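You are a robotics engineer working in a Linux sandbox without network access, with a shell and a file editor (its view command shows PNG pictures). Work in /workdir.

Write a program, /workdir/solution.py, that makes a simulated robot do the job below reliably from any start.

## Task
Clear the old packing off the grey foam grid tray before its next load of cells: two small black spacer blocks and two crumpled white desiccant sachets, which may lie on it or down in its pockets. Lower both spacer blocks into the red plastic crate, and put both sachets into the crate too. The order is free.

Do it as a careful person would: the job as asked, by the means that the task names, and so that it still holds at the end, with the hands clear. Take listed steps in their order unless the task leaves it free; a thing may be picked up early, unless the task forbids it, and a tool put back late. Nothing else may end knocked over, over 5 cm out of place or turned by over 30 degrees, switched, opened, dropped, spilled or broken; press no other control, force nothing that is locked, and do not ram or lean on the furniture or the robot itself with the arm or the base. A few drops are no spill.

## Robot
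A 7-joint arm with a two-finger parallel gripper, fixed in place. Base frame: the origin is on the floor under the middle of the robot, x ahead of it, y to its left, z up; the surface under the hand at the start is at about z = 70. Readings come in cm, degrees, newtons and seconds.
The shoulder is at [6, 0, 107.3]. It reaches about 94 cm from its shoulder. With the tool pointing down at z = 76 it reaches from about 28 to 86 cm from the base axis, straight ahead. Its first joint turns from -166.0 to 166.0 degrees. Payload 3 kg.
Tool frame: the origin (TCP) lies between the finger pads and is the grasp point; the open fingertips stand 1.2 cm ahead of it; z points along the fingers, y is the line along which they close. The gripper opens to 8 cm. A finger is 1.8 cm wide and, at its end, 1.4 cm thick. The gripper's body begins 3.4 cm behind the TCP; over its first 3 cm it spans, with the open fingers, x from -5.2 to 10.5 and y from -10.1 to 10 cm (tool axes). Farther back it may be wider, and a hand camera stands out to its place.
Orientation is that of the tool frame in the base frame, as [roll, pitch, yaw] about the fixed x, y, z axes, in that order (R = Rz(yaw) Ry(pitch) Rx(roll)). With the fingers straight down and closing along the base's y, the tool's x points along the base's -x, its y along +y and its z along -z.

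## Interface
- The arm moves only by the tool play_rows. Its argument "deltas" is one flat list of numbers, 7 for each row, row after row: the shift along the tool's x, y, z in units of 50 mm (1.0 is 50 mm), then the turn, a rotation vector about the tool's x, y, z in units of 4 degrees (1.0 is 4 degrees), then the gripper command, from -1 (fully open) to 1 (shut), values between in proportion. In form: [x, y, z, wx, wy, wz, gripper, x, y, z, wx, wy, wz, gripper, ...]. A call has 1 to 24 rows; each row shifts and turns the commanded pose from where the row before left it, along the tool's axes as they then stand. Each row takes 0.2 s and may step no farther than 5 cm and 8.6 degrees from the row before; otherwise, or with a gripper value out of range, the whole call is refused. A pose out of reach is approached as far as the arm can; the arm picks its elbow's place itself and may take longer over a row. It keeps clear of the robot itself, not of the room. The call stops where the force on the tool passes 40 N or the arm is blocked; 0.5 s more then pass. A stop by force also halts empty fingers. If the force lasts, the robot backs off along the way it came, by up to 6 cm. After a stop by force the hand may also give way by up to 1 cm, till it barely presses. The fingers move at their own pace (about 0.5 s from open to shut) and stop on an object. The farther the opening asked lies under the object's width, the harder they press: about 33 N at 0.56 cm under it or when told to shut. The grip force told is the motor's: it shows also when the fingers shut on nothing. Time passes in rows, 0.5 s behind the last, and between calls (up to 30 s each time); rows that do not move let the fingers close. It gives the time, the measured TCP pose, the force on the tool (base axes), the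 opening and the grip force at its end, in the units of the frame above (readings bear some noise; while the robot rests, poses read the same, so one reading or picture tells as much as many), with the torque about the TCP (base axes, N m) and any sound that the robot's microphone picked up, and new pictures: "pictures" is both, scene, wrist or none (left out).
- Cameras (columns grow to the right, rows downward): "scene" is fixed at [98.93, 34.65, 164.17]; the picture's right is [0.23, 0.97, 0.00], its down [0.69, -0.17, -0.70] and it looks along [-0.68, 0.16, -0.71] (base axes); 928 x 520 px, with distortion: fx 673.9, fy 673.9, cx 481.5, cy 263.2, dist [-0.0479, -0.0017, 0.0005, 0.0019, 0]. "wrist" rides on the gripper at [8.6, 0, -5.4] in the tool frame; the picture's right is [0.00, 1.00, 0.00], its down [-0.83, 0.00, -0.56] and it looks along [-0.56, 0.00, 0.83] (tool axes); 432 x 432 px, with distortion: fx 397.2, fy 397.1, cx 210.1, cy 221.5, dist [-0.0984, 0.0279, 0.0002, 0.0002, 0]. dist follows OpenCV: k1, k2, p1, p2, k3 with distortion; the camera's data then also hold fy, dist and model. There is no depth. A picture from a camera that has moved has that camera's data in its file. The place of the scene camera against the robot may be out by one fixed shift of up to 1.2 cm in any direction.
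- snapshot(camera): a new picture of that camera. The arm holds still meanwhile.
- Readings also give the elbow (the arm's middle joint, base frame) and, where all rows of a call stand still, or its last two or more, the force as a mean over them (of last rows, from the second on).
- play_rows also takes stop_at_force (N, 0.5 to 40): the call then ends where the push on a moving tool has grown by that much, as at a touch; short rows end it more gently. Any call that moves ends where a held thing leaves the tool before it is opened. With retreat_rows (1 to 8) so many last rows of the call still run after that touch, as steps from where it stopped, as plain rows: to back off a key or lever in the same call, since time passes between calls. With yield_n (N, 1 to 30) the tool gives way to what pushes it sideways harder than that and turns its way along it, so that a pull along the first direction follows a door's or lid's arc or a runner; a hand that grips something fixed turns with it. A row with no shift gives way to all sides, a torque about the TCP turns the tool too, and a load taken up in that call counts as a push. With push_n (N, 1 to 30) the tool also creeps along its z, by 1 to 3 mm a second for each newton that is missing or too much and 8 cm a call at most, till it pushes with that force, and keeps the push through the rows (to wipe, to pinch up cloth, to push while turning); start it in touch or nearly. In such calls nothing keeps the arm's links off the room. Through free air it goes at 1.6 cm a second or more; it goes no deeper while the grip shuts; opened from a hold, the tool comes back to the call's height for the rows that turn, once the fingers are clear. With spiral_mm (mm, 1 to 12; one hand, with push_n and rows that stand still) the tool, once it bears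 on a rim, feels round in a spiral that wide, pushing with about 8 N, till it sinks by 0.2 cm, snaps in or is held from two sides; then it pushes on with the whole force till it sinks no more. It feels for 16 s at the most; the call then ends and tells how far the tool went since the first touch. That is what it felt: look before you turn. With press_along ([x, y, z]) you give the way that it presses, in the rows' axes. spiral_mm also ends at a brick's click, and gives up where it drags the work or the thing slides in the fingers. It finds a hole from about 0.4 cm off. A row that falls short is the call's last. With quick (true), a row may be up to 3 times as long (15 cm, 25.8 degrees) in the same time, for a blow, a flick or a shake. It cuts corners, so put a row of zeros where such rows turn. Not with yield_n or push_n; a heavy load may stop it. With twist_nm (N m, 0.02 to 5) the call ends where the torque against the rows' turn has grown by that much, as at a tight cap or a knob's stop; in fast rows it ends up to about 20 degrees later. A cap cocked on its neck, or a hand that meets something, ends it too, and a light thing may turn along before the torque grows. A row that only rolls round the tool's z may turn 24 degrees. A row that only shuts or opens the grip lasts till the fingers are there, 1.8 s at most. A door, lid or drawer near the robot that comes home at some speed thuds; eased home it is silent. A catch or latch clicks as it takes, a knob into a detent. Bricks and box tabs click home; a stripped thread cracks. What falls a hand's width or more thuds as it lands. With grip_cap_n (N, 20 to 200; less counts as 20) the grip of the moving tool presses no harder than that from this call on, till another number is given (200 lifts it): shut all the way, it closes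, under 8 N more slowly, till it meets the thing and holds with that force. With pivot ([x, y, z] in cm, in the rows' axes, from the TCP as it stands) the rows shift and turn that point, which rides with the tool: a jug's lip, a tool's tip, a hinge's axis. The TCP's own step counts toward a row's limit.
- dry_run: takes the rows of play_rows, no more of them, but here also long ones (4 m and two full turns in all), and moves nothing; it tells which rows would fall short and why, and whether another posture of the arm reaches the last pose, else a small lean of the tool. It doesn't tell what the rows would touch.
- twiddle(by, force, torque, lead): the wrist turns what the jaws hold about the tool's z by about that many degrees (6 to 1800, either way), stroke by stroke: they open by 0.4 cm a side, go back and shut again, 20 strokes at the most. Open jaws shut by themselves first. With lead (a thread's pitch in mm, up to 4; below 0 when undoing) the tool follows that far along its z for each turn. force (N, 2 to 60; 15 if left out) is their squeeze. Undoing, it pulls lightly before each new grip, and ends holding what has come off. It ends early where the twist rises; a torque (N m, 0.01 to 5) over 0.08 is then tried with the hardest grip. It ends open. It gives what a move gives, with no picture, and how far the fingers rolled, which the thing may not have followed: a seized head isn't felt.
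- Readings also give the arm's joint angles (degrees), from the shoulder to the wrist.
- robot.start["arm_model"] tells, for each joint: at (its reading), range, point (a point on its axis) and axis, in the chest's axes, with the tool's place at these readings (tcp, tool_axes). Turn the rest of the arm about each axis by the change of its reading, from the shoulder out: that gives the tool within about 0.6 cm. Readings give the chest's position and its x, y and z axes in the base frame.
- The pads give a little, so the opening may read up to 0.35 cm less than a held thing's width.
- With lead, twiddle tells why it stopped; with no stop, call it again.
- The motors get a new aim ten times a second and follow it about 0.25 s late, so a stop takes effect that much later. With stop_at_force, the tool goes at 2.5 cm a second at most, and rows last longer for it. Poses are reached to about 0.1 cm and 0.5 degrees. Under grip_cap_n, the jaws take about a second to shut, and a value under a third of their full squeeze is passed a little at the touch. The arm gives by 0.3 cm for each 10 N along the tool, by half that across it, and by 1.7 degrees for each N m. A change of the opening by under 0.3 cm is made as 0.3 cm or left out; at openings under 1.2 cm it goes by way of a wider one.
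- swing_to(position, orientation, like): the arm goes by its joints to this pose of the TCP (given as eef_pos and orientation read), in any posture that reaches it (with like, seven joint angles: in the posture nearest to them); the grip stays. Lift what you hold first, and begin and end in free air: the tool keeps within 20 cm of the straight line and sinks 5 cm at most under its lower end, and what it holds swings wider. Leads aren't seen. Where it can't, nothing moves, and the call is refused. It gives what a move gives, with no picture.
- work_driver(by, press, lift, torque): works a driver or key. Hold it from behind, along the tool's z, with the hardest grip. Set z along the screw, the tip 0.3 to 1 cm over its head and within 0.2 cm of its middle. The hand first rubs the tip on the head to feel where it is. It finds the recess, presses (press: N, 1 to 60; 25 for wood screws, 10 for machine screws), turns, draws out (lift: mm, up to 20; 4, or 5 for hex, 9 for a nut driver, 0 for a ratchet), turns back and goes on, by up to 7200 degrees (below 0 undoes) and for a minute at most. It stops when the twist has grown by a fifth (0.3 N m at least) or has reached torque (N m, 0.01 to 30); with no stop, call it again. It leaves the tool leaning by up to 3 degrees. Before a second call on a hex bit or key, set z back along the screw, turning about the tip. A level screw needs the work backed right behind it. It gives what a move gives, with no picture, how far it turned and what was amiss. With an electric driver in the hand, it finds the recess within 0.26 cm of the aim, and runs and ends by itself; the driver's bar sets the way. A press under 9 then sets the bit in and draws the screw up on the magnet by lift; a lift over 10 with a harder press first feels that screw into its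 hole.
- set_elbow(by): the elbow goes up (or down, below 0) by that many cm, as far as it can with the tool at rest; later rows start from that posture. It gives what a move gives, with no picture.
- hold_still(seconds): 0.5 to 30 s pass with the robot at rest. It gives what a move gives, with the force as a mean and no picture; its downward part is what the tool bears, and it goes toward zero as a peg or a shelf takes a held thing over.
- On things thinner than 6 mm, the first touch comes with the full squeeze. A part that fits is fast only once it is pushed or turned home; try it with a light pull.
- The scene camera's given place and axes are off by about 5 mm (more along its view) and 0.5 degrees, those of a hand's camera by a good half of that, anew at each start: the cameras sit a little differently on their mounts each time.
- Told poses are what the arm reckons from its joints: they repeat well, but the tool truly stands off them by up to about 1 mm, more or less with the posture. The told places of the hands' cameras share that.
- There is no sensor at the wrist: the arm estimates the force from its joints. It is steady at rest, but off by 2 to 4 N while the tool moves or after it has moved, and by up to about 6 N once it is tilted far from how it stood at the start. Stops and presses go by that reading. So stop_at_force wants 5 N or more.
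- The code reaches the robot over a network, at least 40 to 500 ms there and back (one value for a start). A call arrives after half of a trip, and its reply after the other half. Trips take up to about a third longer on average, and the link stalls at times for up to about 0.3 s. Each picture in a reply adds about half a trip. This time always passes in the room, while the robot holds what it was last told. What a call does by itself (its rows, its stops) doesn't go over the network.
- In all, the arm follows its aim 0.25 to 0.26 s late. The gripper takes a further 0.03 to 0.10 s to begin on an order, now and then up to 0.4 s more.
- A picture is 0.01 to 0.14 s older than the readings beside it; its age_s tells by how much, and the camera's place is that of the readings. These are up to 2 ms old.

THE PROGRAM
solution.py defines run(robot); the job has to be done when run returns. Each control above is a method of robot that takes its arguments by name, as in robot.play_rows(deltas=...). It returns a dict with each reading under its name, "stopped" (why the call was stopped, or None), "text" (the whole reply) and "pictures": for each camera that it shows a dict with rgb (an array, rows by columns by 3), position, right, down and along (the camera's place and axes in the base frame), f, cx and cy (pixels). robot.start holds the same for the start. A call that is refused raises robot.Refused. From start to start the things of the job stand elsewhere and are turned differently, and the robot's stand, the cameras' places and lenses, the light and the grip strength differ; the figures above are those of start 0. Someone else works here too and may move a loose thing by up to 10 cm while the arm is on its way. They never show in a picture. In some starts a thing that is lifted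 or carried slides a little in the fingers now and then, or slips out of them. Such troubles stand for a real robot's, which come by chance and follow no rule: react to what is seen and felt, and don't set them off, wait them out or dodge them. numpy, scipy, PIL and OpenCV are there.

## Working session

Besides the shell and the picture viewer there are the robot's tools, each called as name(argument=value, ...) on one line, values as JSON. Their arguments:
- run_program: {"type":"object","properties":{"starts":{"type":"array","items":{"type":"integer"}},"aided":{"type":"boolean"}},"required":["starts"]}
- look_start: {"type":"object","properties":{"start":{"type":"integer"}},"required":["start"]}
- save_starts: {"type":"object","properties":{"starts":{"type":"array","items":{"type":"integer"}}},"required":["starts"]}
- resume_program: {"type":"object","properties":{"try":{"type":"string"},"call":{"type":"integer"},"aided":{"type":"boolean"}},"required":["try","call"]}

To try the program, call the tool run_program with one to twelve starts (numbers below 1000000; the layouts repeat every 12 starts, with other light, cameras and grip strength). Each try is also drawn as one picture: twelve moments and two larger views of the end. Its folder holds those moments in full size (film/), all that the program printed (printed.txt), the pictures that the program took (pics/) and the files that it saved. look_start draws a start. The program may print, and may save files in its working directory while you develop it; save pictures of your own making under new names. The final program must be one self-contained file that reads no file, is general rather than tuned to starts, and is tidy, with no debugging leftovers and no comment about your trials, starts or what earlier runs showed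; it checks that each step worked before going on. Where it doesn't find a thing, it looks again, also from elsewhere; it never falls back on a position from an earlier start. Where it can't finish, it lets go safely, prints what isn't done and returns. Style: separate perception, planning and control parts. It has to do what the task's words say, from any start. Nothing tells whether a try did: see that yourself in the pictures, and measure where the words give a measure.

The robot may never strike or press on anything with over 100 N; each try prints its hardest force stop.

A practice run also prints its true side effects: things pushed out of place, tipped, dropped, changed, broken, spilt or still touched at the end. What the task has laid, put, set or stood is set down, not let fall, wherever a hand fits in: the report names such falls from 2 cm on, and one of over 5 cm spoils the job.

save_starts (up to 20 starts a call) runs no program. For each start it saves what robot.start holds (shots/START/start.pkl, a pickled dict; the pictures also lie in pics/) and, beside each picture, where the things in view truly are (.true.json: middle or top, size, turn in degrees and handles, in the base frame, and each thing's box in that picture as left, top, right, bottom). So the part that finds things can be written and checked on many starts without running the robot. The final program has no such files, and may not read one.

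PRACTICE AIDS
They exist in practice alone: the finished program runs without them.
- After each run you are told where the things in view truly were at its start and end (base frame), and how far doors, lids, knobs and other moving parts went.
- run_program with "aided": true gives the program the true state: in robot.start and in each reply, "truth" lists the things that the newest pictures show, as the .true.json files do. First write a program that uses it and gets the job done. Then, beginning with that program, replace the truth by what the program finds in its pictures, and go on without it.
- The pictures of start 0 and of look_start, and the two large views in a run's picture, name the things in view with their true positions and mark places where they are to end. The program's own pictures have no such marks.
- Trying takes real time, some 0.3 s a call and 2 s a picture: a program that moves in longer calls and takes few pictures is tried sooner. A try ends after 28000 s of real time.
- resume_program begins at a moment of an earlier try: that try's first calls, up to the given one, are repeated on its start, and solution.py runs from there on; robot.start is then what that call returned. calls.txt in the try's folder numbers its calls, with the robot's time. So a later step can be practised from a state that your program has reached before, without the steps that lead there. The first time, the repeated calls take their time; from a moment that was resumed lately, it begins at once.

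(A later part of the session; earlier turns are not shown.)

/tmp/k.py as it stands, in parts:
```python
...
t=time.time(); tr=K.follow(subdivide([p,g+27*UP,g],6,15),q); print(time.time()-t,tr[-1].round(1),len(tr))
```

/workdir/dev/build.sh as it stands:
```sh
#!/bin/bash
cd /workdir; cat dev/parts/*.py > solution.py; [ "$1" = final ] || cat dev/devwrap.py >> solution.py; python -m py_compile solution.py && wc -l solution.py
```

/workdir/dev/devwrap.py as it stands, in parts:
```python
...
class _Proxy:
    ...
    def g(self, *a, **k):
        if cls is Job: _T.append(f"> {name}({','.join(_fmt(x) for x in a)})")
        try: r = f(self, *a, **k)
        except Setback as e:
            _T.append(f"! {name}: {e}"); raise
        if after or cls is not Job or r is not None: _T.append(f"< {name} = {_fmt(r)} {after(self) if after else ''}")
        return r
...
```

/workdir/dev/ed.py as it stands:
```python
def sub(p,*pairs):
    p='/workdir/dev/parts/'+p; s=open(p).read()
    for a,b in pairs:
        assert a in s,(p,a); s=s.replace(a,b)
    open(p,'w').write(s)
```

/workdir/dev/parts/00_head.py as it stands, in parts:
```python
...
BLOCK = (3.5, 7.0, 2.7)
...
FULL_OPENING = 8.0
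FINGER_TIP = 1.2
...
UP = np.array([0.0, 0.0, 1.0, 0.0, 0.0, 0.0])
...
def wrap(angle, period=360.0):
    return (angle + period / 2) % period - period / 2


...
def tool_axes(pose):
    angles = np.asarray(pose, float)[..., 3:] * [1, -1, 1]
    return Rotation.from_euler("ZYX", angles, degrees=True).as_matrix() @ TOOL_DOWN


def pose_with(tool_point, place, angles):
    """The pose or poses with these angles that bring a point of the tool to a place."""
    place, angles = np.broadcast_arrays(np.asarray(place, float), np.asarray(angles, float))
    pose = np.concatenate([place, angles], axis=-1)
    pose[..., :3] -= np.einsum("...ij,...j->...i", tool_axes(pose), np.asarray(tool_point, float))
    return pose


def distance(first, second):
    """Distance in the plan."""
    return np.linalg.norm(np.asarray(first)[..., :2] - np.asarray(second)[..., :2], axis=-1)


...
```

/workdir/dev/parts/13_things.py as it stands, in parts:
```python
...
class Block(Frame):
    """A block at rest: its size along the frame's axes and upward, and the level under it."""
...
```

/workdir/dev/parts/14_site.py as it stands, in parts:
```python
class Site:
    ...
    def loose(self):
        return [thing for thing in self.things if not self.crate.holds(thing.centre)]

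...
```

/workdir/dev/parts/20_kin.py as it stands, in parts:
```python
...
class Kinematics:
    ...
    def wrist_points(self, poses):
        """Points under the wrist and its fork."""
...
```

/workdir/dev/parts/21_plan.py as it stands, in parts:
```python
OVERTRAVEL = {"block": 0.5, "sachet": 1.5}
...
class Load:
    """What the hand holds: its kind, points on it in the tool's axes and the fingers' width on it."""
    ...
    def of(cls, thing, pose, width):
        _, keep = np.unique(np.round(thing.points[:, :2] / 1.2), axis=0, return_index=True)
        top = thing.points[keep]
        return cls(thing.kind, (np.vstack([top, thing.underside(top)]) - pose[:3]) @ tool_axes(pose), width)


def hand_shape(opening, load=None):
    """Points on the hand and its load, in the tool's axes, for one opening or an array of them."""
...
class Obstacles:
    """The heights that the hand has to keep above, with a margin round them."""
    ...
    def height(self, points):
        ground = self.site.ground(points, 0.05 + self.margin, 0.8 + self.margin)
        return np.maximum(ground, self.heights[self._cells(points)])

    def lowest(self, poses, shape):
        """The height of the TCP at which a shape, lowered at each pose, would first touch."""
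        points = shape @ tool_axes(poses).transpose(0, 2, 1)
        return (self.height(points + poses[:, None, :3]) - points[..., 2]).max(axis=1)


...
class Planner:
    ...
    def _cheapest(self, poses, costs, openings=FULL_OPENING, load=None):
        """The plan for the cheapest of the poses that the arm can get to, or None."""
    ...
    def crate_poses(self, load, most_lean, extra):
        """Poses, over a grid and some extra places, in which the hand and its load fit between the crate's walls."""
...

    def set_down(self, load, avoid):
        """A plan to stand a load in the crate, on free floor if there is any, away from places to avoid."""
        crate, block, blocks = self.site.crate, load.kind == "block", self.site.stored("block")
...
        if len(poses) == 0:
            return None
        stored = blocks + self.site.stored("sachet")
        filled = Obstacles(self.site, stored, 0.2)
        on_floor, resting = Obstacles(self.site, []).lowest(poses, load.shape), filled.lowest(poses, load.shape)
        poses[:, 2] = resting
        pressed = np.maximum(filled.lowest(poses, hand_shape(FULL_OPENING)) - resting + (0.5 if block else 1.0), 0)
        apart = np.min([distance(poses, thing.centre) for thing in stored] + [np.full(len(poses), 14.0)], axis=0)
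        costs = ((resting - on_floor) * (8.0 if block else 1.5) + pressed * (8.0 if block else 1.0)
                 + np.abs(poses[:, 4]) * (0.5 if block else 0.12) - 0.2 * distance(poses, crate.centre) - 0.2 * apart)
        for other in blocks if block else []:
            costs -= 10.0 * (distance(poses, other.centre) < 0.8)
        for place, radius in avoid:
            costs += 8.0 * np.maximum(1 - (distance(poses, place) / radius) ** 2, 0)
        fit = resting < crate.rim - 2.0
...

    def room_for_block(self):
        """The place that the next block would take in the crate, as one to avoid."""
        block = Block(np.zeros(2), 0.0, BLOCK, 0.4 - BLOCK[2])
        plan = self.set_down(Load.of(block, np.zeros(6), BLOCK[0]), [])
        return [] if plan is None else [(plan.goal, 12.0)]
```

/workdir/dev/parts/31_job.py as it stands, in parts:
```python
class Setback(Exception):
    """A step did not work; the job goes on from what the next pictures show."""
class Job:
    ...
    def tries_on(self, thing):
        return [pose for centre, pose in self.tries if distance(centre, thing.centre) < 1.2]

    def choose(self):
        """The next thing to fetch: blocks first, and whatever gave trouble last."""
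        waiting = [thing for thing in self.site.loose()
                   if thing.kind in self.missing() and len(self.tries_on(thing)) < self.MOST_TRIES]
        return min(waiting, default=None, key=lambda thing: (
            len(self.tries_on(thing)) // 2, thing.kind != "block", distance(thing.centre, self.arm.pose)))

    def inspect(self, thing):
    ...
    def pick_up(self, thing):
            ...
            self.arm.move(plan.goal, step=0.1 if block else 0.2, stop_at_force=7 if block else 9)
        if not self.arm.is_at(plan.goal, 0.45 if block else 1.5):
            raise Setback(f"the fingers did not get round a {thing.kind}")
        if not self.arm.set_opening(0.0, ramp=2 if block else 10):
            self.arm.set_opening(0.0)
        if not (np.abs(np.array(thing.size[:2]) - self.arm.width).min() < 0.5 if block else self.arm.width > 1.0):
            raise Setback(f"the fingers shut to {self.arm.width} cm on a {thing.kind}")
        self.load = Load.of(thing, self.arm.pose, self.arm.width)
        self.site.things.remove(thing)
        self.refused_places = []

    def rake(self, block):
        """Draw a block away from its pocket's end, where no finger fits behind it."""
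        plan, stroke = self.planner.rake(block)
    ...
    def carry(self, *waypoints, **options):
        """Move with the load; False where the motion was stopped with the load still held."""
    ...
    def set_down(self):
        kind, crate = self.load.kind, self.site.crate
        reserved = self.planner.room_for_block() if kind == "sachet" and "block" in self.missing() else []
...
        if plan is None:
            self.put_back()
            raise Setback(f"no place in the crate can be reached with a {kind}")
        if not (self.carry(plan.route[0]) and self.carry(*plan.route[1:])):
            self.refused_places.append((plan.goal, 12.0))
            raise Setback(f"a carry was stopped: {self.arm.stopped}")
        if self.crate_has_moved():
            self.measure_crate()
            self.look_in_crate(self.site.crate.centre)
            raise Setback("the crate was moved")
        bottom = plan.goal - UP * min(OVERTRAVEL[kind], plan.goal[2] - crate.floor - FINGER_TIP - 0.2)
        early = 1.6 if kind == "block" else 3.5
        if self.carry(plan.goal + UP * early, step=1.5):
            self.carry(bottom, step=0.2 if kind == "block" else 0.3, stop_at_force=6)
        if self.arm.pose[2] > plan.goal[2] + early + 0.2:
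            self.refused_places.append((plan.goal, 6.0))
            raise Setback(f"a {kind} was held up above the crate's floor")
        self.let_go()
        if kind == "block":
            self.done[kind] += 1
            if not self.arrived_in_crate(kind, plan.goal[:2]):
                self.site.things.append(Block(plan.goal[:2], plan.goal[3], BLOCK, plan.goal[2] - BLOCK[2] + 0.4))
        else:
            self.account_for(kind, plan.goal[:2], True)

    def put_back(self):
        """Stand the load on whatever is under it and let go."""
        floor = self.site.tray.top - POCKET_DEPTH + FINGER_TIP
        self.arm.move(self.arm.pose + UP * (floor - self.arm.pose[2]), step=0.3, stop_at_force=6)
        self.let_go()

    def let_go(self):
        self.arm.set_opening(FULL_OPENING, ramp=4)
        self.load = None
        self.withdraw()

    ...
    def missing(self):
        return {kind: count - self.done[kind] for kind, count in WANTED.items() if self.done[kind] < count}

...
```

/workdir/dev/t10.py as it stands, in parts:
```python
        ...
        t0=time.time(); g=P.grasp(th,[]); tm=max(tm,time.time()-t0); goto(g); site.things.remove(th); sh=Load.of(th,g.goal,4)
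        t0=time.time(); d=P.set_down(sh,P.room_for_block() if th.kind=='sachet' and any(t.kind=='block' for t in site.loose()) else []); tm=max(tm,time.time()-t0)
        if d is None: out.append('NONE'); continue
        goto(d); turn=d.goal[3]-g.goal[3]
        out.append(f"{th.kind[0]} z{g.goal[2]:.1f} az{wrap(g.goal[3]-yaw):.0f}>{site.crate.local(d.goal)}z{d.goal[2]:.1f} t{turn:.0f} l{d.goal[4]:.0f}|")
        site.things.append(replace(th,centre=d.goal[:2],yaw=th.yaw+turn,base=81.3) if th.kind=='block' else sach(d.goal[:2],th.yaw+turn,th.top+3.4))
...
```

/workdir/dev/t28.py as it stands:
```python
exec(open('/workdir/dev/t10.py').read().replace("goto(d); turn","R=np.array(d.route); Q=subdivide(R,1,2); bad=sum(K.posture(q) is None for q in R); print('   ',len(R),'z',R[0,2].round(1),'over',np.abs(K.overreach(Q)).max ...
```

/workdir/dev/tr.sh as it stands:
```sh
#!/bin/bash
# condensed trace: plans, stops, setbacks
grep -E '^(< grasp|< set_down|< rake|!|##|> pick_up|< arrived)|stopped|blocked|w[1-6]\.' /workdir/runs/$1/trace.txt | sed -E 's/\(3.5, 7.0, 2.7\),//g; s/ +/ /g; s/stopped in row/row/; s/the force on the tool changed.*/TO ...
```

run_program(starts=[68,69,70,71,72,73,74,75,76,77,78,79])

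```text
start 68: the program ran to its end; ended at 270 s after 137 calls; force stops 0; side effects: none; picture: runs/031_start68/film.png
truly, at the start (base frame, cm): spacer block middle [22.5, 36.7, 75.7], turned 45.0 degrees; reject crate top [50.9, 50.9, 81.3], turned 135.0 degrees; spacer block middle [52.0, 7.2, 75.7], turned 45.0 degrees; desiccant sachet middle [36.2, 13.8, 82.2], turned 45.0 degrees; desiccant sachet middle [7.9, 41.8, 82.9], turned 45.0 degrees
truly, at the end (base frame, cm): spacer block middle [51.0, 41.1, 82.6], turned 45.0 degrees; reject crate top [50.8, 51.0, 81.3], turned 135.0 degrees; spacer block middle [51.1, 60.6, 82.6], turned 44.0 degrees; desiccant sachet middle [40.7, 58.0, 85.6], turned 53.0 degrees; desiccant sachet middle [60.8, 51.0, 86.3], turned -38.0 degrees; reject crate middle [50.8, 51.0, 88.6], turned 135.0 degrees; foam grid tray middle [53.3, 67.6, 75.0], turned 45.0 degrees
1x Done: both spacer blocks and both sachets are

start 69: the program ran to its end; ended at 280 s after 164 calls; force stops 0; side effects: none; picture: runs/031_start69/film.png
truly, at the start (base frame, cm): spacer block middle [24.2, 55.5, 75.7], turned 45.0 degrees; reject crate top [52.6, 69.8, 81.3], turned 135.0 degrees; spacer block middle [53.6, 26.0, 75.7], turned 45.0 degrees; desiccant sachet middle [37.8, 32.7, 82.2], turned 45.0 degrees; desiccant sachet middle [9.5, 60.7, 82.9], turned 45.0 degrees
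truly, at the end (base frame, cm): spacer block middle [52.7, 60.2, 82.6], turned 45.0 degrees; reject crate top [52.5, 69.9, 81.3], turned 135.0 degrees; spacer block middle [44.5, 68.3, 82.6], turned 44.0 degrees; desiccant sachet middle [48.0, 63.6, 85.6], turned 135.0 degrees; desiccant sachet middle [57.3, 67.1, 86.2], turned 150.0 degrees; reject crate middle [52.5, 69.9, 88.6], turned 135.0 degrees
1x a block was moved; 1x Done: both spacer blocks and both sachets are

start 70: the program ran to its end; ended at 380 s after 209 calls; force stops 0; side effects: none; picture: runs/031_start70/film.png
truly, at the start (base frame, cm): spacer block middle [29.6, 36.0, 75.7], turned 45.0 degrees; reject crate top [58.0, 50.2, 81.3], turned 135.0 degrees; spacer block middle [59.1, 6.5, 75.7], turned 45.0 degrees; desiccant sachet middle [43.3, 13.1, 82.2], turned 45.0 degrees; desiccant sachet middle [15.0, 41.1, 82.9], turned 45.0 degrees
truly, at the end (base frame, cm): spacer block middle [50.6, 58.4, 82.6], turned 135.0 degrees; reject crate top [57.9, 50.3, 81.3], turned 135.0 degrees; spacer block middle [67.8, 43.0, 82.6], turned -45.0 degrees; desiccant sachet middle [63.3, 54.7, 85.6], turned -48.0 degrees; desiccant sachet middle [54.2, 45.6, 86.2], turned 141.0 degrees; reject crate middle [57.9, 50.3, 88.6], turned 135.0 degrees; foam grid tray middle [60.4, 66.9, 75.0], turned 45.0 degrees
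2x a block was moved; 1x a block is not where it was seen; 1x no room to grasp a block; 1x Done: both spacer blocks and both sachets are

start 71: the program ran to its end; ended at 302 s after 137 calls; force stops 0; side effects: none; picture: runs/031_start71/film.png
truly, at the start (base frame, cm): spacer block middle [40.6, 10.0, 75.7], turned 0.0 degrees; reject crate top [70.7, 0.0, 81.3], turned 90.0 degrees; spacer block middle [40.6, -31.7, 75.7], turned 0.0 degrees; desiccant sachet middle [34.1, -15.8, 82.2], turned 0.0 degrees; desiccant sachet middle [33.8, 24.0, 82.9], turned 0.0 degrees
truly, at the end (base frame, cm): spacer block middle [63.9, 6.6, 82.6], turned 0.0 degrees; reject crate top [70.7, 0.2, 81.3], turned 90.0 degrees; spacer block middle [77.5, -7.0, 82.6], turned 0.0 degrees; desiccant sachet middle [62.8, -7.1, 85.6], turned 91.0 degrees; desiccant sachet middle [71.8, 10.6, 86.3], turned 14.0 degrees; reject crate middle [70.7, 0.2, 88.6], turned 90.0 degrees
1x Done: both spacer blocks and both sachets are

start 72: the program ran to its end; ended at 264 s after 138 calls; force stops 0; side effects: none; picture: runs/031_start72/film.png
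truly, at the start (base frame, cm): spacer block middle [19.0, 60.7, 75.7], turned 45.0 degrees; spacer block middle [48.5, 31.2, 75.7], turned 45.0 degrees; desiccant sachet middle [32.7, 37.9, 82.2], turned 45.0 degrees; desiccant sachet middle [4.4, 65.9, 82.9], turned 45.0 degrees
truly, at the end (base frame, cm): spacer block middle [47.5, 65.4, 82.6], turned 45.0 degrees; reject crate top [47.3, 75.0, 81.3], turned 135.0 degrees; spacer block middle [41.4, 73.7, 82.6], turned 44.0 degrees; desiccant sachet middle [44.2, 69.1, 85.8], turned 138.0 degrees; desiccant sachet middle [32.7, 80.0, 84.6], turned 39.0 degrees; reject crate middle [47.3, 75.0, 88.6], turned 135.0 degrees; foam grid tray middle [49.8, 91.6, 75.0], turned 45.0 degrees
1x Done: both spacer blocks and both sachets are

start 73: the program ran to its end; ended at 279 s after 146 calls; force stops 0; side effects: none; picture: runs/031_start73/film.png
truly, at the start (base frame, cm): spacer block middle [26.8, 33.8, 75.7], turned 45.0 degrees; reject crate top [55.2, 48.1, 81.3], turned 135.0 degrees; spacer block middle [56.3, 4.3, 75.7], turned 45.0 degrees; desiccant sachet middle [40.4, 11.0, 82.2], turned 45.0 degrees; desiccant sachet middle [12.1, 39.0, 82.9], turned 45.0 degrees
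truly, at the end (base frame, cm): spacer block middle [55.5, 38.2, 82.6], turned 45.0 degrees; reject crate top [55.1, 48.1, 81.3], turned 135.0 degrees; spacer block middle [55.5, 57.6, 82.6], turned 45.0 degrees; desiccant sachet middle [64.7, 40.9, 85.6], turned 42.0 degrees; desiccant sachet middle [45.6, 55.0, 86.3], turned 53.0 degrees; reject crate middle [55.1, 48.1, 88.6], turned 135.0 degrees; foam grid tray middle [57.6, 64.7, 75.0], turned 45.0 degrees
1x a sachet was moved; 1x Done: both spacer blocks and both sachets are

start 74: the program ran to its end; ended at 322 s after 168 calls; force stops 0; side effects: none; picture: runs/031_start74/film.png
truly, at the start (base frame, cm): spacer block middle [27.3, 45.4, 75.7], turned 45.0 degrees; reject crate top [55.6, 59.6, 81.3], turned 135.0 degrees; spacer block middle [56.7, 15.9, 75.7], turned 45.0 degrees; desiccant sachet middle [40.9, 22.5, 82.2], turned 45.0 degrees; desiccant sachet middle [12.6, 50.5, 82.9], turned 45.0 degrees
truly, at the end (base frame, cm): spacer block middle [46.2, 59.7, 82.6], turned 44.0 degrees; reject crate top [55.6, 59.7, 81.3], turned 135.0 degrees; spacer block middle [62.8, 49.8, 82.6], turned -46.0 degrees; desiccant sachet middle [69.5, 59.3, 84.4], turned -71.0 degrees; desiccant sachet middle [47.4, 65.4, 86.3], turned 60.0 degrees; reject crate middle [55.6, 59.7, 88.6], turned 135.0 degrees; foam grid tray middle [58.1, 76.3, 75.0], turned 45.0 degrees
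1x a block slipped out of the fingers; 1x a sachet was moved; 1x Done: both spacer blocks and both sachets are

start 75: the program ran to its end; ended at 331 s after 186 calls; force stops 1, the hardest at 40 N; side effects: spacer was dropped, not set down; spacer block was let fall 6 cm into its place; picture: runs/031_start75/film.png
truly, at the start (base frame, cm): spacer block middle [21.3, 56.6, 75.7], turned 45.0 degrees; spacer block middle [50.7, 27.1, 75.7], turned 45.0 degrees; desiccant sachet middle [34.9, 33.8, 82.2], turned 45.0 degrees; desiccant sachet middle [6.6, 61.8, 82.9], turned 45.0 degrees
truly, at the end (base frame, cm): spacer block middle [39.6, 70.2, 82.6], turned 46.0 degrees; reject crate top [49.5, 71.0, 81.3], turned 135.0 degrees; spacer block middle [51.4, 67.7, 82.6], turned 56.0 degrees; desiccant sachet middle [40.5, 70.9, 88.3], turned 137.0 degrees; desiccant sachet middle [51.5, 60.1, 86.3], turned 137.0 degrees; reject crate middle [49.5, 71.0, 88.6], turned 135.0 degrees
1x a block was moved; 1x no room to grasp a block; 1x Done: both spacer blocks and both sachets are

start 76: the program ran to its end; ended at 261 s after 135 calls; force stops 0; side effects: none; picture: runs/031_start76/film.png
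truly, at the start (base frame, cm): spacer block middle [22.5, 50.1, 75.7], turned 45.0 degrees; reject crate top [50.9, 64.3, 81.3], turned 135.0 degrees; spacer block middle [52.0, 20.6, 75.7], turned 45.0 degrees; desiccant sachet middle [36.2, 27.3, 82.2], turned 45.0 degrees; desiccant sachet middle [7.9, 55.3, 82.9], turned 45.0 degrees
truly, at the end (base frame, cm): spacer block middle [40.7, 63.6, 82.6], turned 45.0 degrees; reject crate top [50.9, 64.4, 81.3], turned 135.0 degrees; spacer block middle [51.9, 51.0, 82.6], turned 55.0 degrees; desiccant sachet middle [58.9, 57.0, 85.6], turned 37.0 degrees; desiccant sachet middle [48.5, 58.6, 86.3], turned 150.0 degrees; reject crate middle [50.9, 64.4, 88.6], turned 135.0 degrees
1x a block slipped out of the fingers; 1x Done: both spacer blocks and both sachets are

start 77: the program ran to its end; ended at 262 s after 137 calls; force stops 0; side effects: none; picture: runs/031_start77/film.png
truly, at the start (base frame, cm): spacer block middle [20.6, 41.8, 75.7], turned 45.0 degrees; reject crate top [49.0, 56.1, 81.3], turned 135.0 degrees; spacer block middle [50.1, 12.3, 75.7], turned 45.0 degrees; desiccant sachet middle [34.3, 19.0, 82.2], turned 45.0 degrees; desiccant sachet middle [6.0, 47.0, 82.9], turned 45.0 degrees
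truly, at the end (base frame, cm): spacer block middle [40.6, 56.8, 82.6], turned 38.0 degrees; reject crate top [48.9, 56.1, 81.3], turned 135.0 degrees; spacer block middle [58.9, 56.0, 82.6], turned 45.0 degrees; desiccant sachet middle [56.0, 46.5, 85.6], turned 40.0 degrees; desiccant sachet middle [42.4, 64.9, 86.3], turned 46.0 degrees; reject crate middle [48.9, 56.1, 88.6], turned 135.0 degrees; foam grid tray middle [51.5, 72.7, 75.0], turned 45.0 degrees
1x a block slipped out of the fingers; 1x Done: both spacer blocks and both sachets are

start 78: the program ran to its end; ended at 292 s after 139 calls; force stops 0; side effects: none; picture: runs/031_start78/film.png
truly, at the start (base frame, cm): spacer block middle [20.6, 34.8, 75.7], turned 45.0 degrees; reject crate top [49.0, 49.0, 81.3], turned 135.0 degrees; spacer block middle [50.1, 5.3, 75.7], turned 45.0 degrees; desiccant sachet middle [34.3, 11.9, 82.2], turned 45.0 degrees; desiccant sachet middle [6.0, 39.9, 82.9], turned 45.0 degrees; battery cell middle [-8.8, 64.3, 84.7], turned 45.0 degrees; battery cell middle [0.0, 73.1, 84.7], turned 45.0 degrees
truly, at the end (base frame, cm): spacer block middle [49.0, 39.2, 82.6], turned 45.0 degrees; reject crate top [48.9, 49.1, 81.3], turned 135.0 degrees; spacer block middle [49.2, 58.6, 82.6], turned 45.0 degrees; desiccant sachet middle [59.0, 48.8, 85.6], turned -49.0 degrees; desiccant sachet middle [39.4, 55.4, 86.3], turned 50.0 degrees; reject crate middle [48.9, 49.1, 88.6], turned 135.0 degrees; foam grid tray middle [51.4, 65.7, 75.0], turned 45.0 degrees
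1x Done: both spacer blocks and both sachets are

start 79: the program ran to its end; ended at 245 s after 141 calls; force stops 0; side effects: none; picture: runs/031_start79/film.png
truly, at the start (base frame, cm): spacer block middle [36.7, 43.7, 75.7], turned 45.0 degrees; reject crate top [65.1, 58.0, 81.3], turned 135.0 degrees; spacer block middle [66.2, 14.2, 75.7], turned 45.0 degrees; desiccant sachet middle [50.3, 20.9, 82.2], turned 45.0 degrees; desiccant sachet middle [22.0, 48.9, 82.9], turned 45.0 degrees
truly, at the end (base frame, cm): spacer block middle [55.5, 58.2, 82.6], turned 45.0 degrees; reject crate top [65.0, 58.1, 81.3], turned 135.0 degrees; spacer block middle [65.0, 48.4, 82.6], turned -135.0 degrees; desiccant sachet middle [64.1, 65.0, 84.8], turned 130.0 degrees; desiccant sachet middle [60.1, 53.2, 86.2], turned 150.0 degrees; reject crate middle [65.0, 58.1, 88.6], turned 135.0 degrees; foam grid tray middle [67.5, 74.6, 75.0], turned 45.0 degrees
1x Done: both spacer blocks and both sachets are
```

```bash
cd /workdir; dev/tr.sh 031_start75 | head -50; tail -22 runs/031_start75/trace.txt | cut -c1-230
```

```text
> pick_up(Block([21.2 56.5],45,74.3,0.83))
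< grasp = Plan([ 21.6 57. 76.8 223.5 0. 0. ],8.0,z 104.5) 
 50 t80.3 n4 [21.67, 56.99, 76.85] [-137. -0.] w6.96 
< set_down = Plan([ 40.2 70.4 83.8 225. 0. 0. ],8.0,z 102.6) 
 55 t90.6 n11 {6} [40.22, 70.45, 83.89] [-135. 0.] w6.96 row 11: TOUCH
< arrived_in_crate = True 
> pick_up(Block([50.7 27. ],45,74.3,0.82))
< grasp = Plan([ 50.7 27.2 76.8 225. 0. 0. ],8.0,z 104.5) 
! pick_up: a block was moved
## Setback: a block was moved
> pick_up(Block([50.7 27.2],45,74.3,0.78))
< grasp = None 
< rake = [None,None] 
< rake = False 
! pick_up: no room to grasp a block
## Setback: no room to grasp a block
> pick_up(Sachet([35.1 33.2],133,top 85.7))
< grasp = Plan([ 35.3 33.3 81.9 132. 0. 0. ],8.0,z 104.5) 
 91 t148.5 n12 [35.33, 33.34, 81.89] [132. -0.] w4.42 
< set_down = Plan([ 49.9 60.8 83.5 225. 0. 0. ],8.0,z 102.3) 
< set_down = Plan([ 40.9 71.1 87.9 225. -6. 0. ],8.0,z 106.7) 
 92 t150.6 n7 [35.13, 33.22, 106.61] [132. -0.] w4.37 
 93 t155.7 n22 [40.94, 71.15, 103.53] [-135. -6.] w4.34 
 96 t161.2 n17 {6} [40.93, 71.04, 88.46] [-135. -6.] w4.32 row 12: TOUCH
< arrived_in_crate = True 
> pick_up(Sachet([ 6.9 61.5],127,top 87.7))
< grasp = Plan([ 6.8 61.9 82.3 125.2 0. 0. ],8.0,z 104.5) 
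 116 t193.4 n12 [6.85, 61.98, 82.68] [125. 1.] w4.08 
< set_down = Plan([ 53.8 64.7 83.6 225. -6. 0. ],8.0,z 102.4) 
< set_down = Plan([ 50.5 61.4 88.6 225. 0. 0. ],8.0,z 109.4) 
 118 t201.0 n24 [48.02, 62.21, 109.37] [179. 0.] w4.06 
< arrived_in_crate = True 
> pick_up(Block([47.5 31. ],45,74.3,0.77))
< grasp = None 
< rake = [Plan([ 45.7 32.8 78.2 134.8 -3. 0. ],0.0,z 104.5),[ 2.8 -2.8 0. 0. 0. 0. ]] 
 141 t248.0 n19 {5} [45.66, 32.82, 78.33] [135. -3.] w0.0 row 11: TOUCH
 143 t250.9 n8 {18} [46.48, 31.88, 78.28] [135. -3.] w0.0 row 4: the force on the tool passed its limit at 40 N (the 
< rake = True 
> pick_up(Block([47.3 31.1],45,74.3,0.83))
< grasp = None 
< rake = [Plan([ 45.7 32.8 78.3 134.9 -6. 0. ],0.0,z 104.5),[ 2.8 -2.8 0. 0. 0. 0. ]] 
 157 t282.3 n18 {5} [45.75, 32.77, 78.33] [135. -6.] w0.0 row 11: TOUCH
< rake = True 
> pick_up(Block([47.8 30.7],44,74.3,0.80))
< grasp = Plan([ 50. 28.6 76.8 223. 0. 0. ],8.0,z 104.5) 
 174 t312.1 n4 [50.01, 28.58, 76.83] [-137. 0.] w6.96 
< set_down = Plan([ 50.9 68.2 90.4 225. -9. 0. ],8.0,z 102.8) 
< arrived_in_crate = True 
## Done: both spacer blocks and both sachets are in the crate.
   170 t304.7 n12  [49.93, 28.48, 82.1] [-137.   -0.] w7.99 F[-0.2, -0.7, 0.7] 
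< still_shown = True 
   172 t308.6 n16 {'stop_at_force': 7} [50.07, 28.61, 77.44] [-137.    0.] w7.99 F[-1.5, -0.8, -0.4] 
   173 t310.6 n7 {'stop_at_force': 7} [50.01, 28.58, 76.82] [-137.    0.] w7.99 F[-0.5, -0.2, -0.6] 
   174 t312.1 n4  [50.01, 28.58, 76.83] [-137.    0.] w6.96 F[-0.5, -0.4, -0.9] 
> set_down()
< set_down = Plan([ 50.9  68.2  90.4 225.   -9.    0. ],8.0,z 102.8) 
   175 t314.3 n7  [49.96, 28.51, 102.85] [-137.    0.] w6.96 F[-0.3, -1.4, -1.8] 
   176 t318.4 n14  [50.89, 68.14, 101.62] [-135.   -9.] w6.96 F[-0.1, -1.1, -0.6] 
> crate_has_moved()
< crate_has_moved = False 
   178 t320.5 n7  [51.02, 68.25, 92.07] [-135.   -9.] w6.96 F[-1.3, -0.5, -1.9] 
   179 t323.4 n11 {'stop_at_force': 6} [50.93, 68.22, 89.97] [-135.   -9.] w6.96 F[-1.0, -1.2, 2.7] 
   180 t325.4 n6  [50.96, 68.2, 89.88] [-135.   -9.] w7.94 F[-1.2, -0.9, -0.4] 
   181 t327.0 n5  [51.02, 68.17, 99.99] [-135.   -9.] w7.94 F[0.8, 0.1, -0.5] 
> arrived_in_crate(block,[50.9 68.2])
   182 t328.2 n2  [50.75, 67.9, 104.57] [-135.   -9.] w7.94 F[0.3, -1.1, -0.7] 
   183 t329.8 n0  [48.07, 69.21, 114.2] [-135.  -29.] w7.94 F[1.0, -1.3, -1.5] 
   185 t330.8 n2  [51.89, 65.28, 114.16] [-135.  -29.] w7.94 F[0.2, -0.4, -1.4] 
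< take_in = None [Block([51.5 67.7],56,(3.5, 7.0, 2.7),81.2,0.76),Sachet([41.1 71. ],81,top 91.0),Sachet([51.7 63.3],84,top 90.0),Block([39.8 69.8],44,(3.5, 7.0, 2.7),81.2,0.69)] clutter 0
< arrived_in_crate = True 
## Done: both spacer blocks and both sachets are in the crate.
```

```bash
cd /workdir; grep -E '^(< grasp|< rake|##|> pick_up|< take_in|< still)' runs/031_start70/trace.txt | sed -E 's/\(3.5, 7.0, 2.7\),//g; s/ +/ /g; s/Sachet\([^)]*\),?//g' | cut -c1-150 | head -40; grep -h print_match runs/031*/trace.txt | awk '{print $4}' | sort -n | tr '\n' ' '
```

```text
< take_in = None [Block([29.6 36.3],45,73.8,0.76),] clutter 0
< take_in = None [Block([29.6 36. ],45,74.2,0.75),] clutter 0
< take_in = None [Block([29.7 36. ],45,74.2,0.77),] clutter 0
< take_in = None [Block([59.1 6.6],45,74.2,0.76),Block([29.7 36. ],45,74.2,0.77),] clutter 0
> pick_up(Block([59.1 6.6],45,74.2,0.76))
< take_in = None [Block([59.1 6.5],45,74.2,0.70),Block([29.7 36. ],45,74.2,0.77),] clutter 0
< grasp = Plan([59.1 6.5 76.7 45. 0. 0. ],8.0,z 104.4) 
< still_shown = True 
< take_in = None [Block([68. 42.9],135,81.1,0.61),Block([29.7 36. ],45,74.2,0.77),] clutter 0
> pick_up(Block([29.7 36. ],45,74.2,0.77))
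< take_in = None [Block([29.6 36. ],45,74.2,0.79),Block([68. 42.9],135,81.1,0.61),] clutter 0
< grasp = Plan([ 29.6 36. 76.7 225. 0. 0. ],8.0,z 104.4) 
< still_shown = False 
## Setback: a block was moved
> pick_up(Block([29.6 36. ],45,74.2,0.79))
< take_in = None [Block([68. 42.9],135,81.1,0.61),] clutter 0
## Setback: a block is not where it was seen
< take_in = None [Block([27.3 40.6],47,74.2,0.61),Block([68. 42.9],135,81.1,0.61),] clutter 0
> pick_up(Block([27.3 40.6],47,74.2,0.61))
< take_in = None [Block([27.3 40.8],46,74.2,0.67),Block([68. 42.9],135,81.1,0.61),] clutter 0
< grasp = None 
< rake = [None,None] 
< rake = False 
## Setback: no room to grasp a block
> pick_up()
< take_in = None [Block([27.3 40.8],46,74.2,0.67),Block([68. 42.9],135,81.1,0.61),] clutter 0
< grasp = Plan([ 15.5 41.2 82.8 127.8 0. 0. ],8.0,z 104.4) 
< take_in = None [Block([67.9 42.9],134,81.1,0.72),Block([27.3 40.8],46,74.2,0.67),] clutter 0
> pick_up()
< take_in = None [Block([67.9 42.9],134,81.1,0.72),Block([27.3 40.8],46,74.2,0.67)] clutter 0
< grasp = Plan([ 43.9 12.5 82. 131.2 0. 0. ],8.0,z 104.5) 
< take_in = None [Block([67.9 43. ],134,81.1,0.70),Block([27.3 40.8],46,74.2,0.67)] clutter 0
> pick_up(Block([27.3 40.8],46,74.2,0.67))
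< take_in = None [Block([27. 40.8],47,74.2,0.76),Block([67.9 43. ],134,81.1,0.70),] clutter 0
< grasp = None 
< rake = [Plan([ 25.2 42.3 78.2 135. -3. 0. ],0.0,z 104.4),[ 2.8 -2.8 0. 0. 0. 0. ]] 
< rake = True 
> pick_up(Block([27. 40.8],47,74.2,0.76))
< take_in = None [Block([28.5 39.9],46,74.2,0.69),Block([67.9 43. ],134,81.1,0.70),] clutter 0
< grasp = None 
0.15 0.16 0.25 0.35 0.38 0.49 0.51 0.54 0.58 0.59 0.62 0.67 0.67 0.70 0.71 0.71 0.73 0.73 0.74 0.74 0.81 0.82 0.82 0.83 
```

```bash
cd /workdir; python - <<'E'
exec(open('dev/ed.py').read())
s=open('dev/parts/21_plan.py').read()
i=s.index("    def set_down(self, load, avoid):")
s=s[:i]+'''    def set_down(self, load, avoid, block_to_come=False):
        """A plan to stand a load in the crate, on free floor if there is any, away from places to avoid."""
        crate, block, blocks = self.site.crate, load.kind == "block", self.site.stored("block")
        poses = self.crate_poses(load, 12 if block else 24, [other.centre for other in blocks])
        if len(poses) == 0:
            return None
        stored = blocks + self.site.stored("sachet")
        on_floor, on_blocks, on_all = (Obstacles(self.site, things, 0.2).lowest(poses, load.shape)
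                                       for things in ([], blocks, stored))
        poses[:, 2] = on_blocks if block else on_all
        hand = Obstacles(self.site, stored, 0.2).lowest(poses, hand_shape(FULL_OPENING))
        pressed = np.maximum(hand + (0.5 if block else 1.0), on_all) - poses[:, 2]
        apart = np.min([distance(poses, thing.centre) for thing in stored] + [np.full(len(poses), 14.0)], axis=0)
        costs = ((poses[:, 2] - on_floor) * (8.0 if block else 1.5) + pressed * (8.0 if block else 1.0)
                 + np.abs(poses[:, 4]) * (0.5 if block else 0.12) - 0.2 * distance(poses, crate.centre) - 0.2 * apart)
        for other in blocks if block else []:
            costs -= 10.0 * (distance(poses, other.centre) < 0.8)
        for place, radius in avoid:
            costs += 15.0 * np.maximum(1 - (distance(poses, place) / radius) ** 2, 0)
        if block_to_come:
            costs += 60.0 * self.in_way_of_block(poses, load)
        fit = poses[:, 2] < crate.rim - 2.0
        return self._cheapest(poses[fit], costs[fit], load=load) if fit.any() else None

    def in_way_of_block(self, poses, load):
        """The share of a load, left at each pose, that would lie where the hand has to go with the next block."""
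        block = Load.of(Block(np.zeros(2), 0.0, BLOCK, 0.4 - BLOCK[2]), np.zeros(6), BLOCK[1])
        plan = self.set_down(block, [])
        if plan is None:
            return 0.0
        needed = KDTree(placed(hand_shape(FULL_OPENING, block), plan.goal)[:, :2])
        gaps = needed.query(placed(load.shape[::3], poses)[..., :2])[0]
        return np.maximum(1 - gaps / 3.0, 0).mean(axis=1)

    def deepest(self, pose):
        """The pose under this one at which the hand or the wrist would all but touch the empty crate."""
        empty = Obstacles(self.site, [])
        points = np.vstack([placed(hand_shape(FULL_OPENING), pose), self.kinematics.wrist_points(pose[None])[0]])
        return pose - UP * ((points[:, 2] - empty.height(points)).min() - 0.3)


'''
open('dev/parts/21_plan.py','w').write(s)
sub('21_plan.py',
('''        points = shape @ tool_axes(poses).transpose(0, 2, 1)
        return (self.height(points + poses[:, None, :3]) - points[..., 2]).max(axis=1)
''','''        points = placed(shape, poses)
        return poses[:, 2] + (self.height(points) - points[..., 2]).max(axis=1)
'''))
sub('00_head.py',
('''def pose_with(''','''def placed(shape, pose):
    """Where points given in the tool's axes lie at a pose, or at each of several."""
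    return shape @ np.swapaxes(tool_axes(pose), -1, -2) + pose[..., None, :3]


def pose_with('''))
sub('31_job.py',
('''        """The next thing to fetch: blocks first, and whatever gave trouble last."""
''','''        """The next thing to fetch: blocks first, then what may be in their way, and whatever gave trouble last."""
'''),
('''        return min(waiting, default=None, key=lambda thing: (
            len(self.tries_on(thing)) // 2, thing.kind != "block", distance(thing.centre, self.arm.pose)))
''','''        focus = min((thing.centre for thing in waiting if thing.kind == "block"),
                    key=lambda centre: distance(centre, self.arm.pose), default=self.arm.pose)
        return min(waiting, default=None, key=lambda thing: (
            len(self.tries_on(thing)) // 2, thing.kind != "block", distance(thing.centre, focus)))
'''),
('''        self.site.things.remove(thing)
        self.refused_places = []
''','''        self.site.things.remove(thing)
        self.tries = [(centre, pose) for centre, pose in self.tries
                      if pose is not None or distance(centre, thing.centre) > 22.0]
        self.refused_places = []
'''),
('''        kind, crate = self.load.kind, self.site.crate
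        reserved = self.planner.room_for_block() if kind == "sachet" and "block" in self.missing() else []
        plan = self.planner.set_down(self.load, self.refused_places + reserved)
''','''        kind = self.load.kind
        plan = self.planner.set_down(self.load, self.refused_places, kind == "sachet" and "block" in self.missing())
'''),
('''        bottom = plan.goal - UP * min(OVERTRAVEL[kind], plan.goal[2] - crate.floor - FINGER_TIP - 0.2)
        early = 1.6 if kind == "block" else 3.5
        if self.carry(plan.goal + UP * early, step=1.5):
            self.carry(bottom, step=0.2 if kind == "block" else 0.3, stop_at_force=6)
        if self.arm.pose[2] > plan.goal[2] + early + 0.2:
            self.refused_places.append((plan.goal, 6.0))
            raise Setback(f"a {kind} was held up above the crate's floor")
        self.let_go()
''','''        self.lower(plan.goal)
        self.let_go()
'''),
('''    def put_back(self):''','''    def lower(self, goal):
        """Lower the load until it bears, nudging a sachet aside if need be."""
        early, step = (1.6, 0.2) if self.load.kind == "block" else (3.5, 0.3)
        if self.carry(goal + UP * early, step=1.0, stop_at_force=16):
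            self.carry(self.planner.deepest(goal), step=step, stop_at_force=6)
        if self.arm.pose[2] - goal[2] > min(early + 0.3 + len(self.refused_places), 4.5):
            self.refused_places.append((goal, 6.0))
            raise Setback(f"a {self.load.kind} was held up above the crate's floor")

    def put_back(self):'''),
)
s=open('dev/t10.py').read().replace("P.room_for_block() if th.kind=='sachet' and any(t.kind=='block' for t in site.loose()) else [])","[],th.kind=='sachet' and any(t.kind=='block' for t in site.loose()))").replace(""" t{turn:.0f} l{d.goal[4]:.0f}|")""",""" l{d.goal[4]:.0f} p{Obstacles(site,site.things).lowest(d.goal[None],hand_shape(8,sh))[0]-d.goal[2]:.1f} d{P.deepest(d.goal)[2]:.1f}|")""").replace("{th.kind[0]} z{g.goal[2]:.1f} az{wrap(g.goal[3]-yaw):.0f}>","{th.kind[0]}"); open('dev/t10.py','w').write(s)
E
for o in "(0,3,1,2)" "(1,2,0,3)" "(0,2,3,1)" "(2,0,3,1)"; do echo $o; python dev/t10.py "$o" "(0,3,7,9,4,6)"; done
```

```text
(0,3,1,2)
0 b[-6.8 -6.8]z83.8 l0 p0.0 d82.8| s[-2.9  6.8]z88.4 l-24 p0.0 d85.6| b[-6.8 -6.8]z86.5 l0 p0.0 d82.8| s[-6.5 -5.7]z88.5 l0 p0.0 d82.8| 0.9
3 b[-6.8 -6.8]z83.8 l0 p0.0 d82.8| s[ 2.1 -6.8]z88.5 l18 p0.0 d85.7| b[-6.8  5.7]z83.8 l0 p0.0 d82.8| s[-6.5 -1.1]z87.4 l0 p0.0 d82.8| 0.9
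7 b[-6.8  6.8]z83.8 l0 p0.0 d82.8| s[2.9 6.8]z88.9 l24 p0.0 d87.2| b[-6.8 -6.8]z83.8 l0 p0.0 d82.8| s[ 1.1 -6.9]z87.1 l18 p0.0 d85.5| 0.9
9 b[-6.8 -6.8]z83.8 l0 p0.0 d82.8| s[ 3.1 -6.9]z88.9 l24 p0.0 d87.4| b[-6.8  4.6]z83.8 l0 p0.0 d82.8| s[-6.5 -1.1]z87.7 l0 p0.0 d82.8| 0.9
4 b[ -1.8 -11.8]z83.8 l0 p0.0 d82.8| s[ 5.  -6.9]z88.5 l18 p0.0 d84.4| b[-6.8  6.8]z83.8 l0 p0.0 d82.8| s[-0.9  1.6]z85.8 l0 p0.0 d82.8| 0.9
6 b[ 6.8 -6.8]z83.8 l0 p0.0 d82.8| s[-6.8 -6.8]z87.2 l0 p0.0 d82.8| b[-1.8 11.8]z83.8 l0 p0.0 d82.8| s[6.  6.8]z86.1 l0 p0.0 d82.8| 1.0
(1,2,0,3)
0 b[-6.8 -6.8]z83.8 l0 p0.0 d82.8| s[-2.9  6.8]z87.7 l-24 p0.0 d85.6| b[-6.8 -6.8]z86.5 l0 p0.0 d82.8| s[ 0.2 -6.8]z88.1 l-18 p0.0 d85.9| 0.8
3 b[-6.8 -6.8]z83.8 l0 p0.0 d82.8| s[ 2.1 -6.8]z87.3 l-18 p0.0 d85.7| b[-6.8  5.7]z83.8 l0 p0.0 d82.8| s[-6.7 -1.1]z88.8 l0 p0.0 d82.8| 0.9
7 b[-6.8  6.8]z83.8 l0 p0.0 d82.8| s[1.1 6.8]z87.1 l18 p0.0 d85.5| b[-6.8 -6.8]z83.8 l0 p0.0 d82.8| s[-6.8 -0. ]z88.1 l0 p0.0 d82.8| 0.8
9 b[-6.8 -6.8]z83.8 l0 p0.0 d82.8| s[ 0.2 -6.9]z89.8 l-18 p0.0 d85.6| b[-6.4  6.9]z83.9 l-3 p0.0 d82.9| s[-6.5  1.1]z89.0 l0 p0.0 d82.8| 0.9
4 b[-6.8  6.8]z83.8 l0 p0.0 d82.8| s[2.5 6.8]z86.7 l12 p-0.0 d84.3| b[ -1.8 -11.8]z83.8 l0 p0.0 d82.8| s[-6.5 -3.4]z87.1 l0 p0.0 d82.8| 0.9
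6 b[-6.8  6.8]z83.8 l0 p0.0 d82.8| s[6.  6.8]z86.1 l0 p0.0 d82.8| b[ -1.8 -11.8]z83.8 l0 p0.0 d82.8| s[ 6.8 -6.8]z87.2 l0 p0.0 d82.8| 1.0
(0,2,3,1)
0 b[-6.8 -6.8]z83.8 l0 p0.0 d82.8| s[-2.9  6.8]z87.7 l-24 p0.0 d85.6| s[-0.   1.1]z91.4 l-24 p0.0 d87.4| b[-6.4 -6.9]z86.6 l-3 p1.1 d82.9| 0.8
3 b[-6.8 -6.8]z83.8 l0 p0.0 d82.8| s[ 2.1 -6.8]z87.3 l-18 p0.0 d85.7| s[ 2.9 -2.3]z93.0 l-24 p0.0 d87.7| b[-6.   4.6]z84.0 l-6 p0.5 d82.9| 0.9
7 b[-6.8  6.8]z83.8 l0 p0.0 d82.8| s[1.1 6.8]z87.1 l18 p0.0 d85.5| s[2.9 1.1]z91.3 l-24 p0.0 d87.1| b[-6.8 -6.8]z83.8 l0 p0.0 d82.8| 0.9
9 b[-6.8 -6.8]z83.8 l0 p0.0 d82.8| s[ 0.2 -6.9]z89.8 l-18 p0.0 d85.6| s[ 2.3 -1.1]z91.7 l24 p0.0 d87.6| b[-6.   5.7]z84.0 l-6 p0.7 d82.9| 0.8
4 b[ -1.8 -11.8]z83.8 l0 p0.0 d82.8| s[ 2.2 -5.7]z86.3 l6 p0.0 d82.9| s[5. 0.]z91.7 l18 p0.0 d85.8| b[-6.8  6.8]z83.8 l0 p0.0 d82.8| 0.8
6 b[ 6.8 -6.8]z83.8 l0 p0.0 d82.8| s[6.  6.8]z86.1 l0 p0.0 d82.8| s[-1.9 10.5]z91.4 l18 p0.0 d83.2| b[-6.8 -6.8]z83.8 l0 p0.0 d82.8| 1.0
(2,0,3,1)
0 s[-2.9  6.8]z87.7 l-24 p0.0 d85.6| b[-6.8 -6.8]z83.8 l0 p0.0 d82.8| s[-0.   1.1]z91.4 l-24 p0.0 d87.4| b[-6.4 -6.9]z86.6 l-3 p1.1 d82.9| 0.8
3 s[-1.7  6.9]z87.3 l-18 p0.0 d85.7| b[-6.8 -6.8]z83.8 l0 p0.0 d82.8| s[1.9 2.3]z92.9 l-24 p0.0 d87.9| b[-6.8 -6.8]z86.5 l0 p0.0 d82.8| 0.8
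7 s[ 1.1 -6.9]z87.1 l18 p0.0 d85.5| b[-6.8  6.8]z83.8 l0 p0.0 d82.8| s[ 2.9 -2.3]z93.3 l-24 p0.0 d87.1| b[-6.8  6.8]z86.5 l0 p0.0 d82.8| 0.9
9 s[-2.7  6.9]z87.1 l-18 p0.0 d85.3| b[-6.8 -6.8]z83.8 l0 p0.0 d82.8| s[-6.   5.7]z95.0 l-6 p0.0 d82.9| b[-6.8 -6.8]z86.5 l0 p0.0 d82.8| 0.8
4 s[-6.6  6.8]z85.8 l0 p0.0 d82.8| b[ -1.8 -11.8]z83.8 l0 p0.0 d82.8| s[4.1 6.8]z88.5 l18 p0.0 d86.0| b[ 0.9 -6. ]z83.8 l0 p0.0 d82.8| 0.8
6 s[6.  6.8]z86.1 l0 p0.0 d82.8| b[  1.8 -11.8]z83.8 l0 p0.0 d82.8| s[ 6.8 -6.8]z88.2 l0 p0.0 d82.8| b[-6.8  1.1]z83.8 l0 p0.0 d82.8| 1.0
```

```bash
cd /workdir; dev/build.sh; cp solution.py dev/bak/sol_032.py
```

```text
1568 solution.py
```

run_program(starts=[75,58,66,48], aided=true)

```text
start 75: the program ran to its end; ended at 248 s after 138 calls; force stops 0; side effects: none; picture: runs/032_start75/film.png
truly, at the start (base frame, cm): spacer block middle [21.3, 56.6, 75.7], turned 45.0 degrees; spacer block middle [50.7, 27.1, 75.7], turned 45.0 degrees; desiccant sachet middle [34.9, 33.8, 82.2], turned 45.0 degrees; desiccant sachet middle [6.6, 61.8, 82.9], turned 45.0 degrees
truly, at the end (base frame, cm): spacer block middle [40.1, 70.5, 82.6], turned 46.0 degrees; reject crate top [49.6, 70.9, 81.3], turned 135.0 degrees; spacer block middle [49.9, 60.8, 82.6], turned 45.0 degrees; desiccant sachet middle [56.1, 67.0, 85.6], turned -46.0 degrees; desiccant sachet middle [45.0, 65.6, 86.3], turned 124.0 degrees; reject crate middle [49.6, 70.9, 88.6], turned 135.0 degrees
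1x Done: both spacer blocks and both sachets are

start 58: the program ran to its end; ended at 440 s after 219 calls; force stops 3, the hardest at 40 N; side effects: none; picture: runs/032_start58/film.png
truly, at the start (base frame, cm): spacer block middle [29.6, 36.0, 75.7], turned 45.0 degrees; spacer block middle [59.1, 6.5, 75.7], turned 45.0 degrees; desiccant sachet middle [43.3, 13.1, 82.2], turned 45.0 degrees; desiccant sachet middle [15.0, 41.1, 82.9], turned 45.0 degrees
truly, at the end (base frame, cm): spacer block middle [57.6, 40.1, 82.6], turned 44.0 degrees; reject crate top [57.8, 50.4, 81.3], turned 135.0 degrees; spacer block middle [65.5, 51.0, 82.6], turned 45.0 degrees; desiccant sachet middle [51.8, 59.4, 85.6], turned -135.0 degrees; desiccant sachet middle [51.2, 48.6, 86.2], turned 148.0 degrees; reject crate middle [57.8, 50.4, 88.6], turned 135.0 degrees; foam grid tray middle [60.4, 66.9, 75.0], turned 45.0 degrees
1x a block was moved; 1x no room to grasp a block; 1x Done: both spacer blocks and both sachets are

start 66: the program ran to its end; ended at 329 s after 162 calls; force stops 0; side effects: none; picture: runs/032_start66/film.png
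truly, at the start (base frame, cm): spacer block middle [20.6, 34.8, 75.7], turned 45.0 degrees; reject crate top [49.0, 49.0, 81.3], turned 135.0 degrees; spacer block middle [50.1, 5.3, 75.7], turned 45.0 degrees; desiccant sachet middle [34.3, 11.9, 82.2], turned 45.0 degrees; desiccant sachet middle [6.0, 39.9, 82.9], turned 45.0 degrees
truly, at the end (base frame, cm): spacer block middle [39.4, 48.9, 82.6], turned 45.0 degrees; reject crate top [48.9, 49.0, 81.3], turned 135.0 degrees; spacer block middle [58.7, 48.8, 82.6], turned 45.0 degrees; desiccant sachet middle [49.0, 38.4, 84.8], turned 137.0 degrees; desiccant sachet middle [41.9, 58.2, 86.3], turned 44.0 degrees; reject crate middle [48.9, 49.0, 88.6], turned 135.0 degrees
1x a block was moved; 1x Done: both spacer blocks and both sachets are

start 48: the program ran to its end; ended at 385 s after 225 calls; force stops 0; side effects: none; picture: runs/032_start48/film.png
truly, at the start (base frame, cm): spacer block middle [19.0, 60.7, 75.7], turned 45.0 degrees; reject crate top [47.4, 75.0, 81.3], turned 135.0 degrees; spacer block middle [48.5, 31.2, 75.7], turned 45.0 degrees; desiccant sachet middle [32.7, 37.9, 82.2], turned 45.0 degrees; desiccant sachet middle [4.3, 65.9, 82.9], turned 45.0 degrees
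truly, at the end (base frame, cm): spacer block middle [46.9, 65.7, 82.6], turned 34.0 degrees; reject crate top [47.2, 75.1, 81.3], turned 135.0 degrees; spacer block middle [47.4, 65.3, 85.3], turned -136.0 degrees; desiccant sachet middle [39.2, 77.0, 85.6], turned 139.0 degrees; desiccant sachet middle [53.4, 71.1, 86.3], turned 153.0 degrees; reject crate middle [47.2, 75.1, 88.6], turned 135.0 degrees
3x a block slipped out of the fingers; 1x no room to grasp a block; 1x Done: both spacer blocks and both sachets are
```

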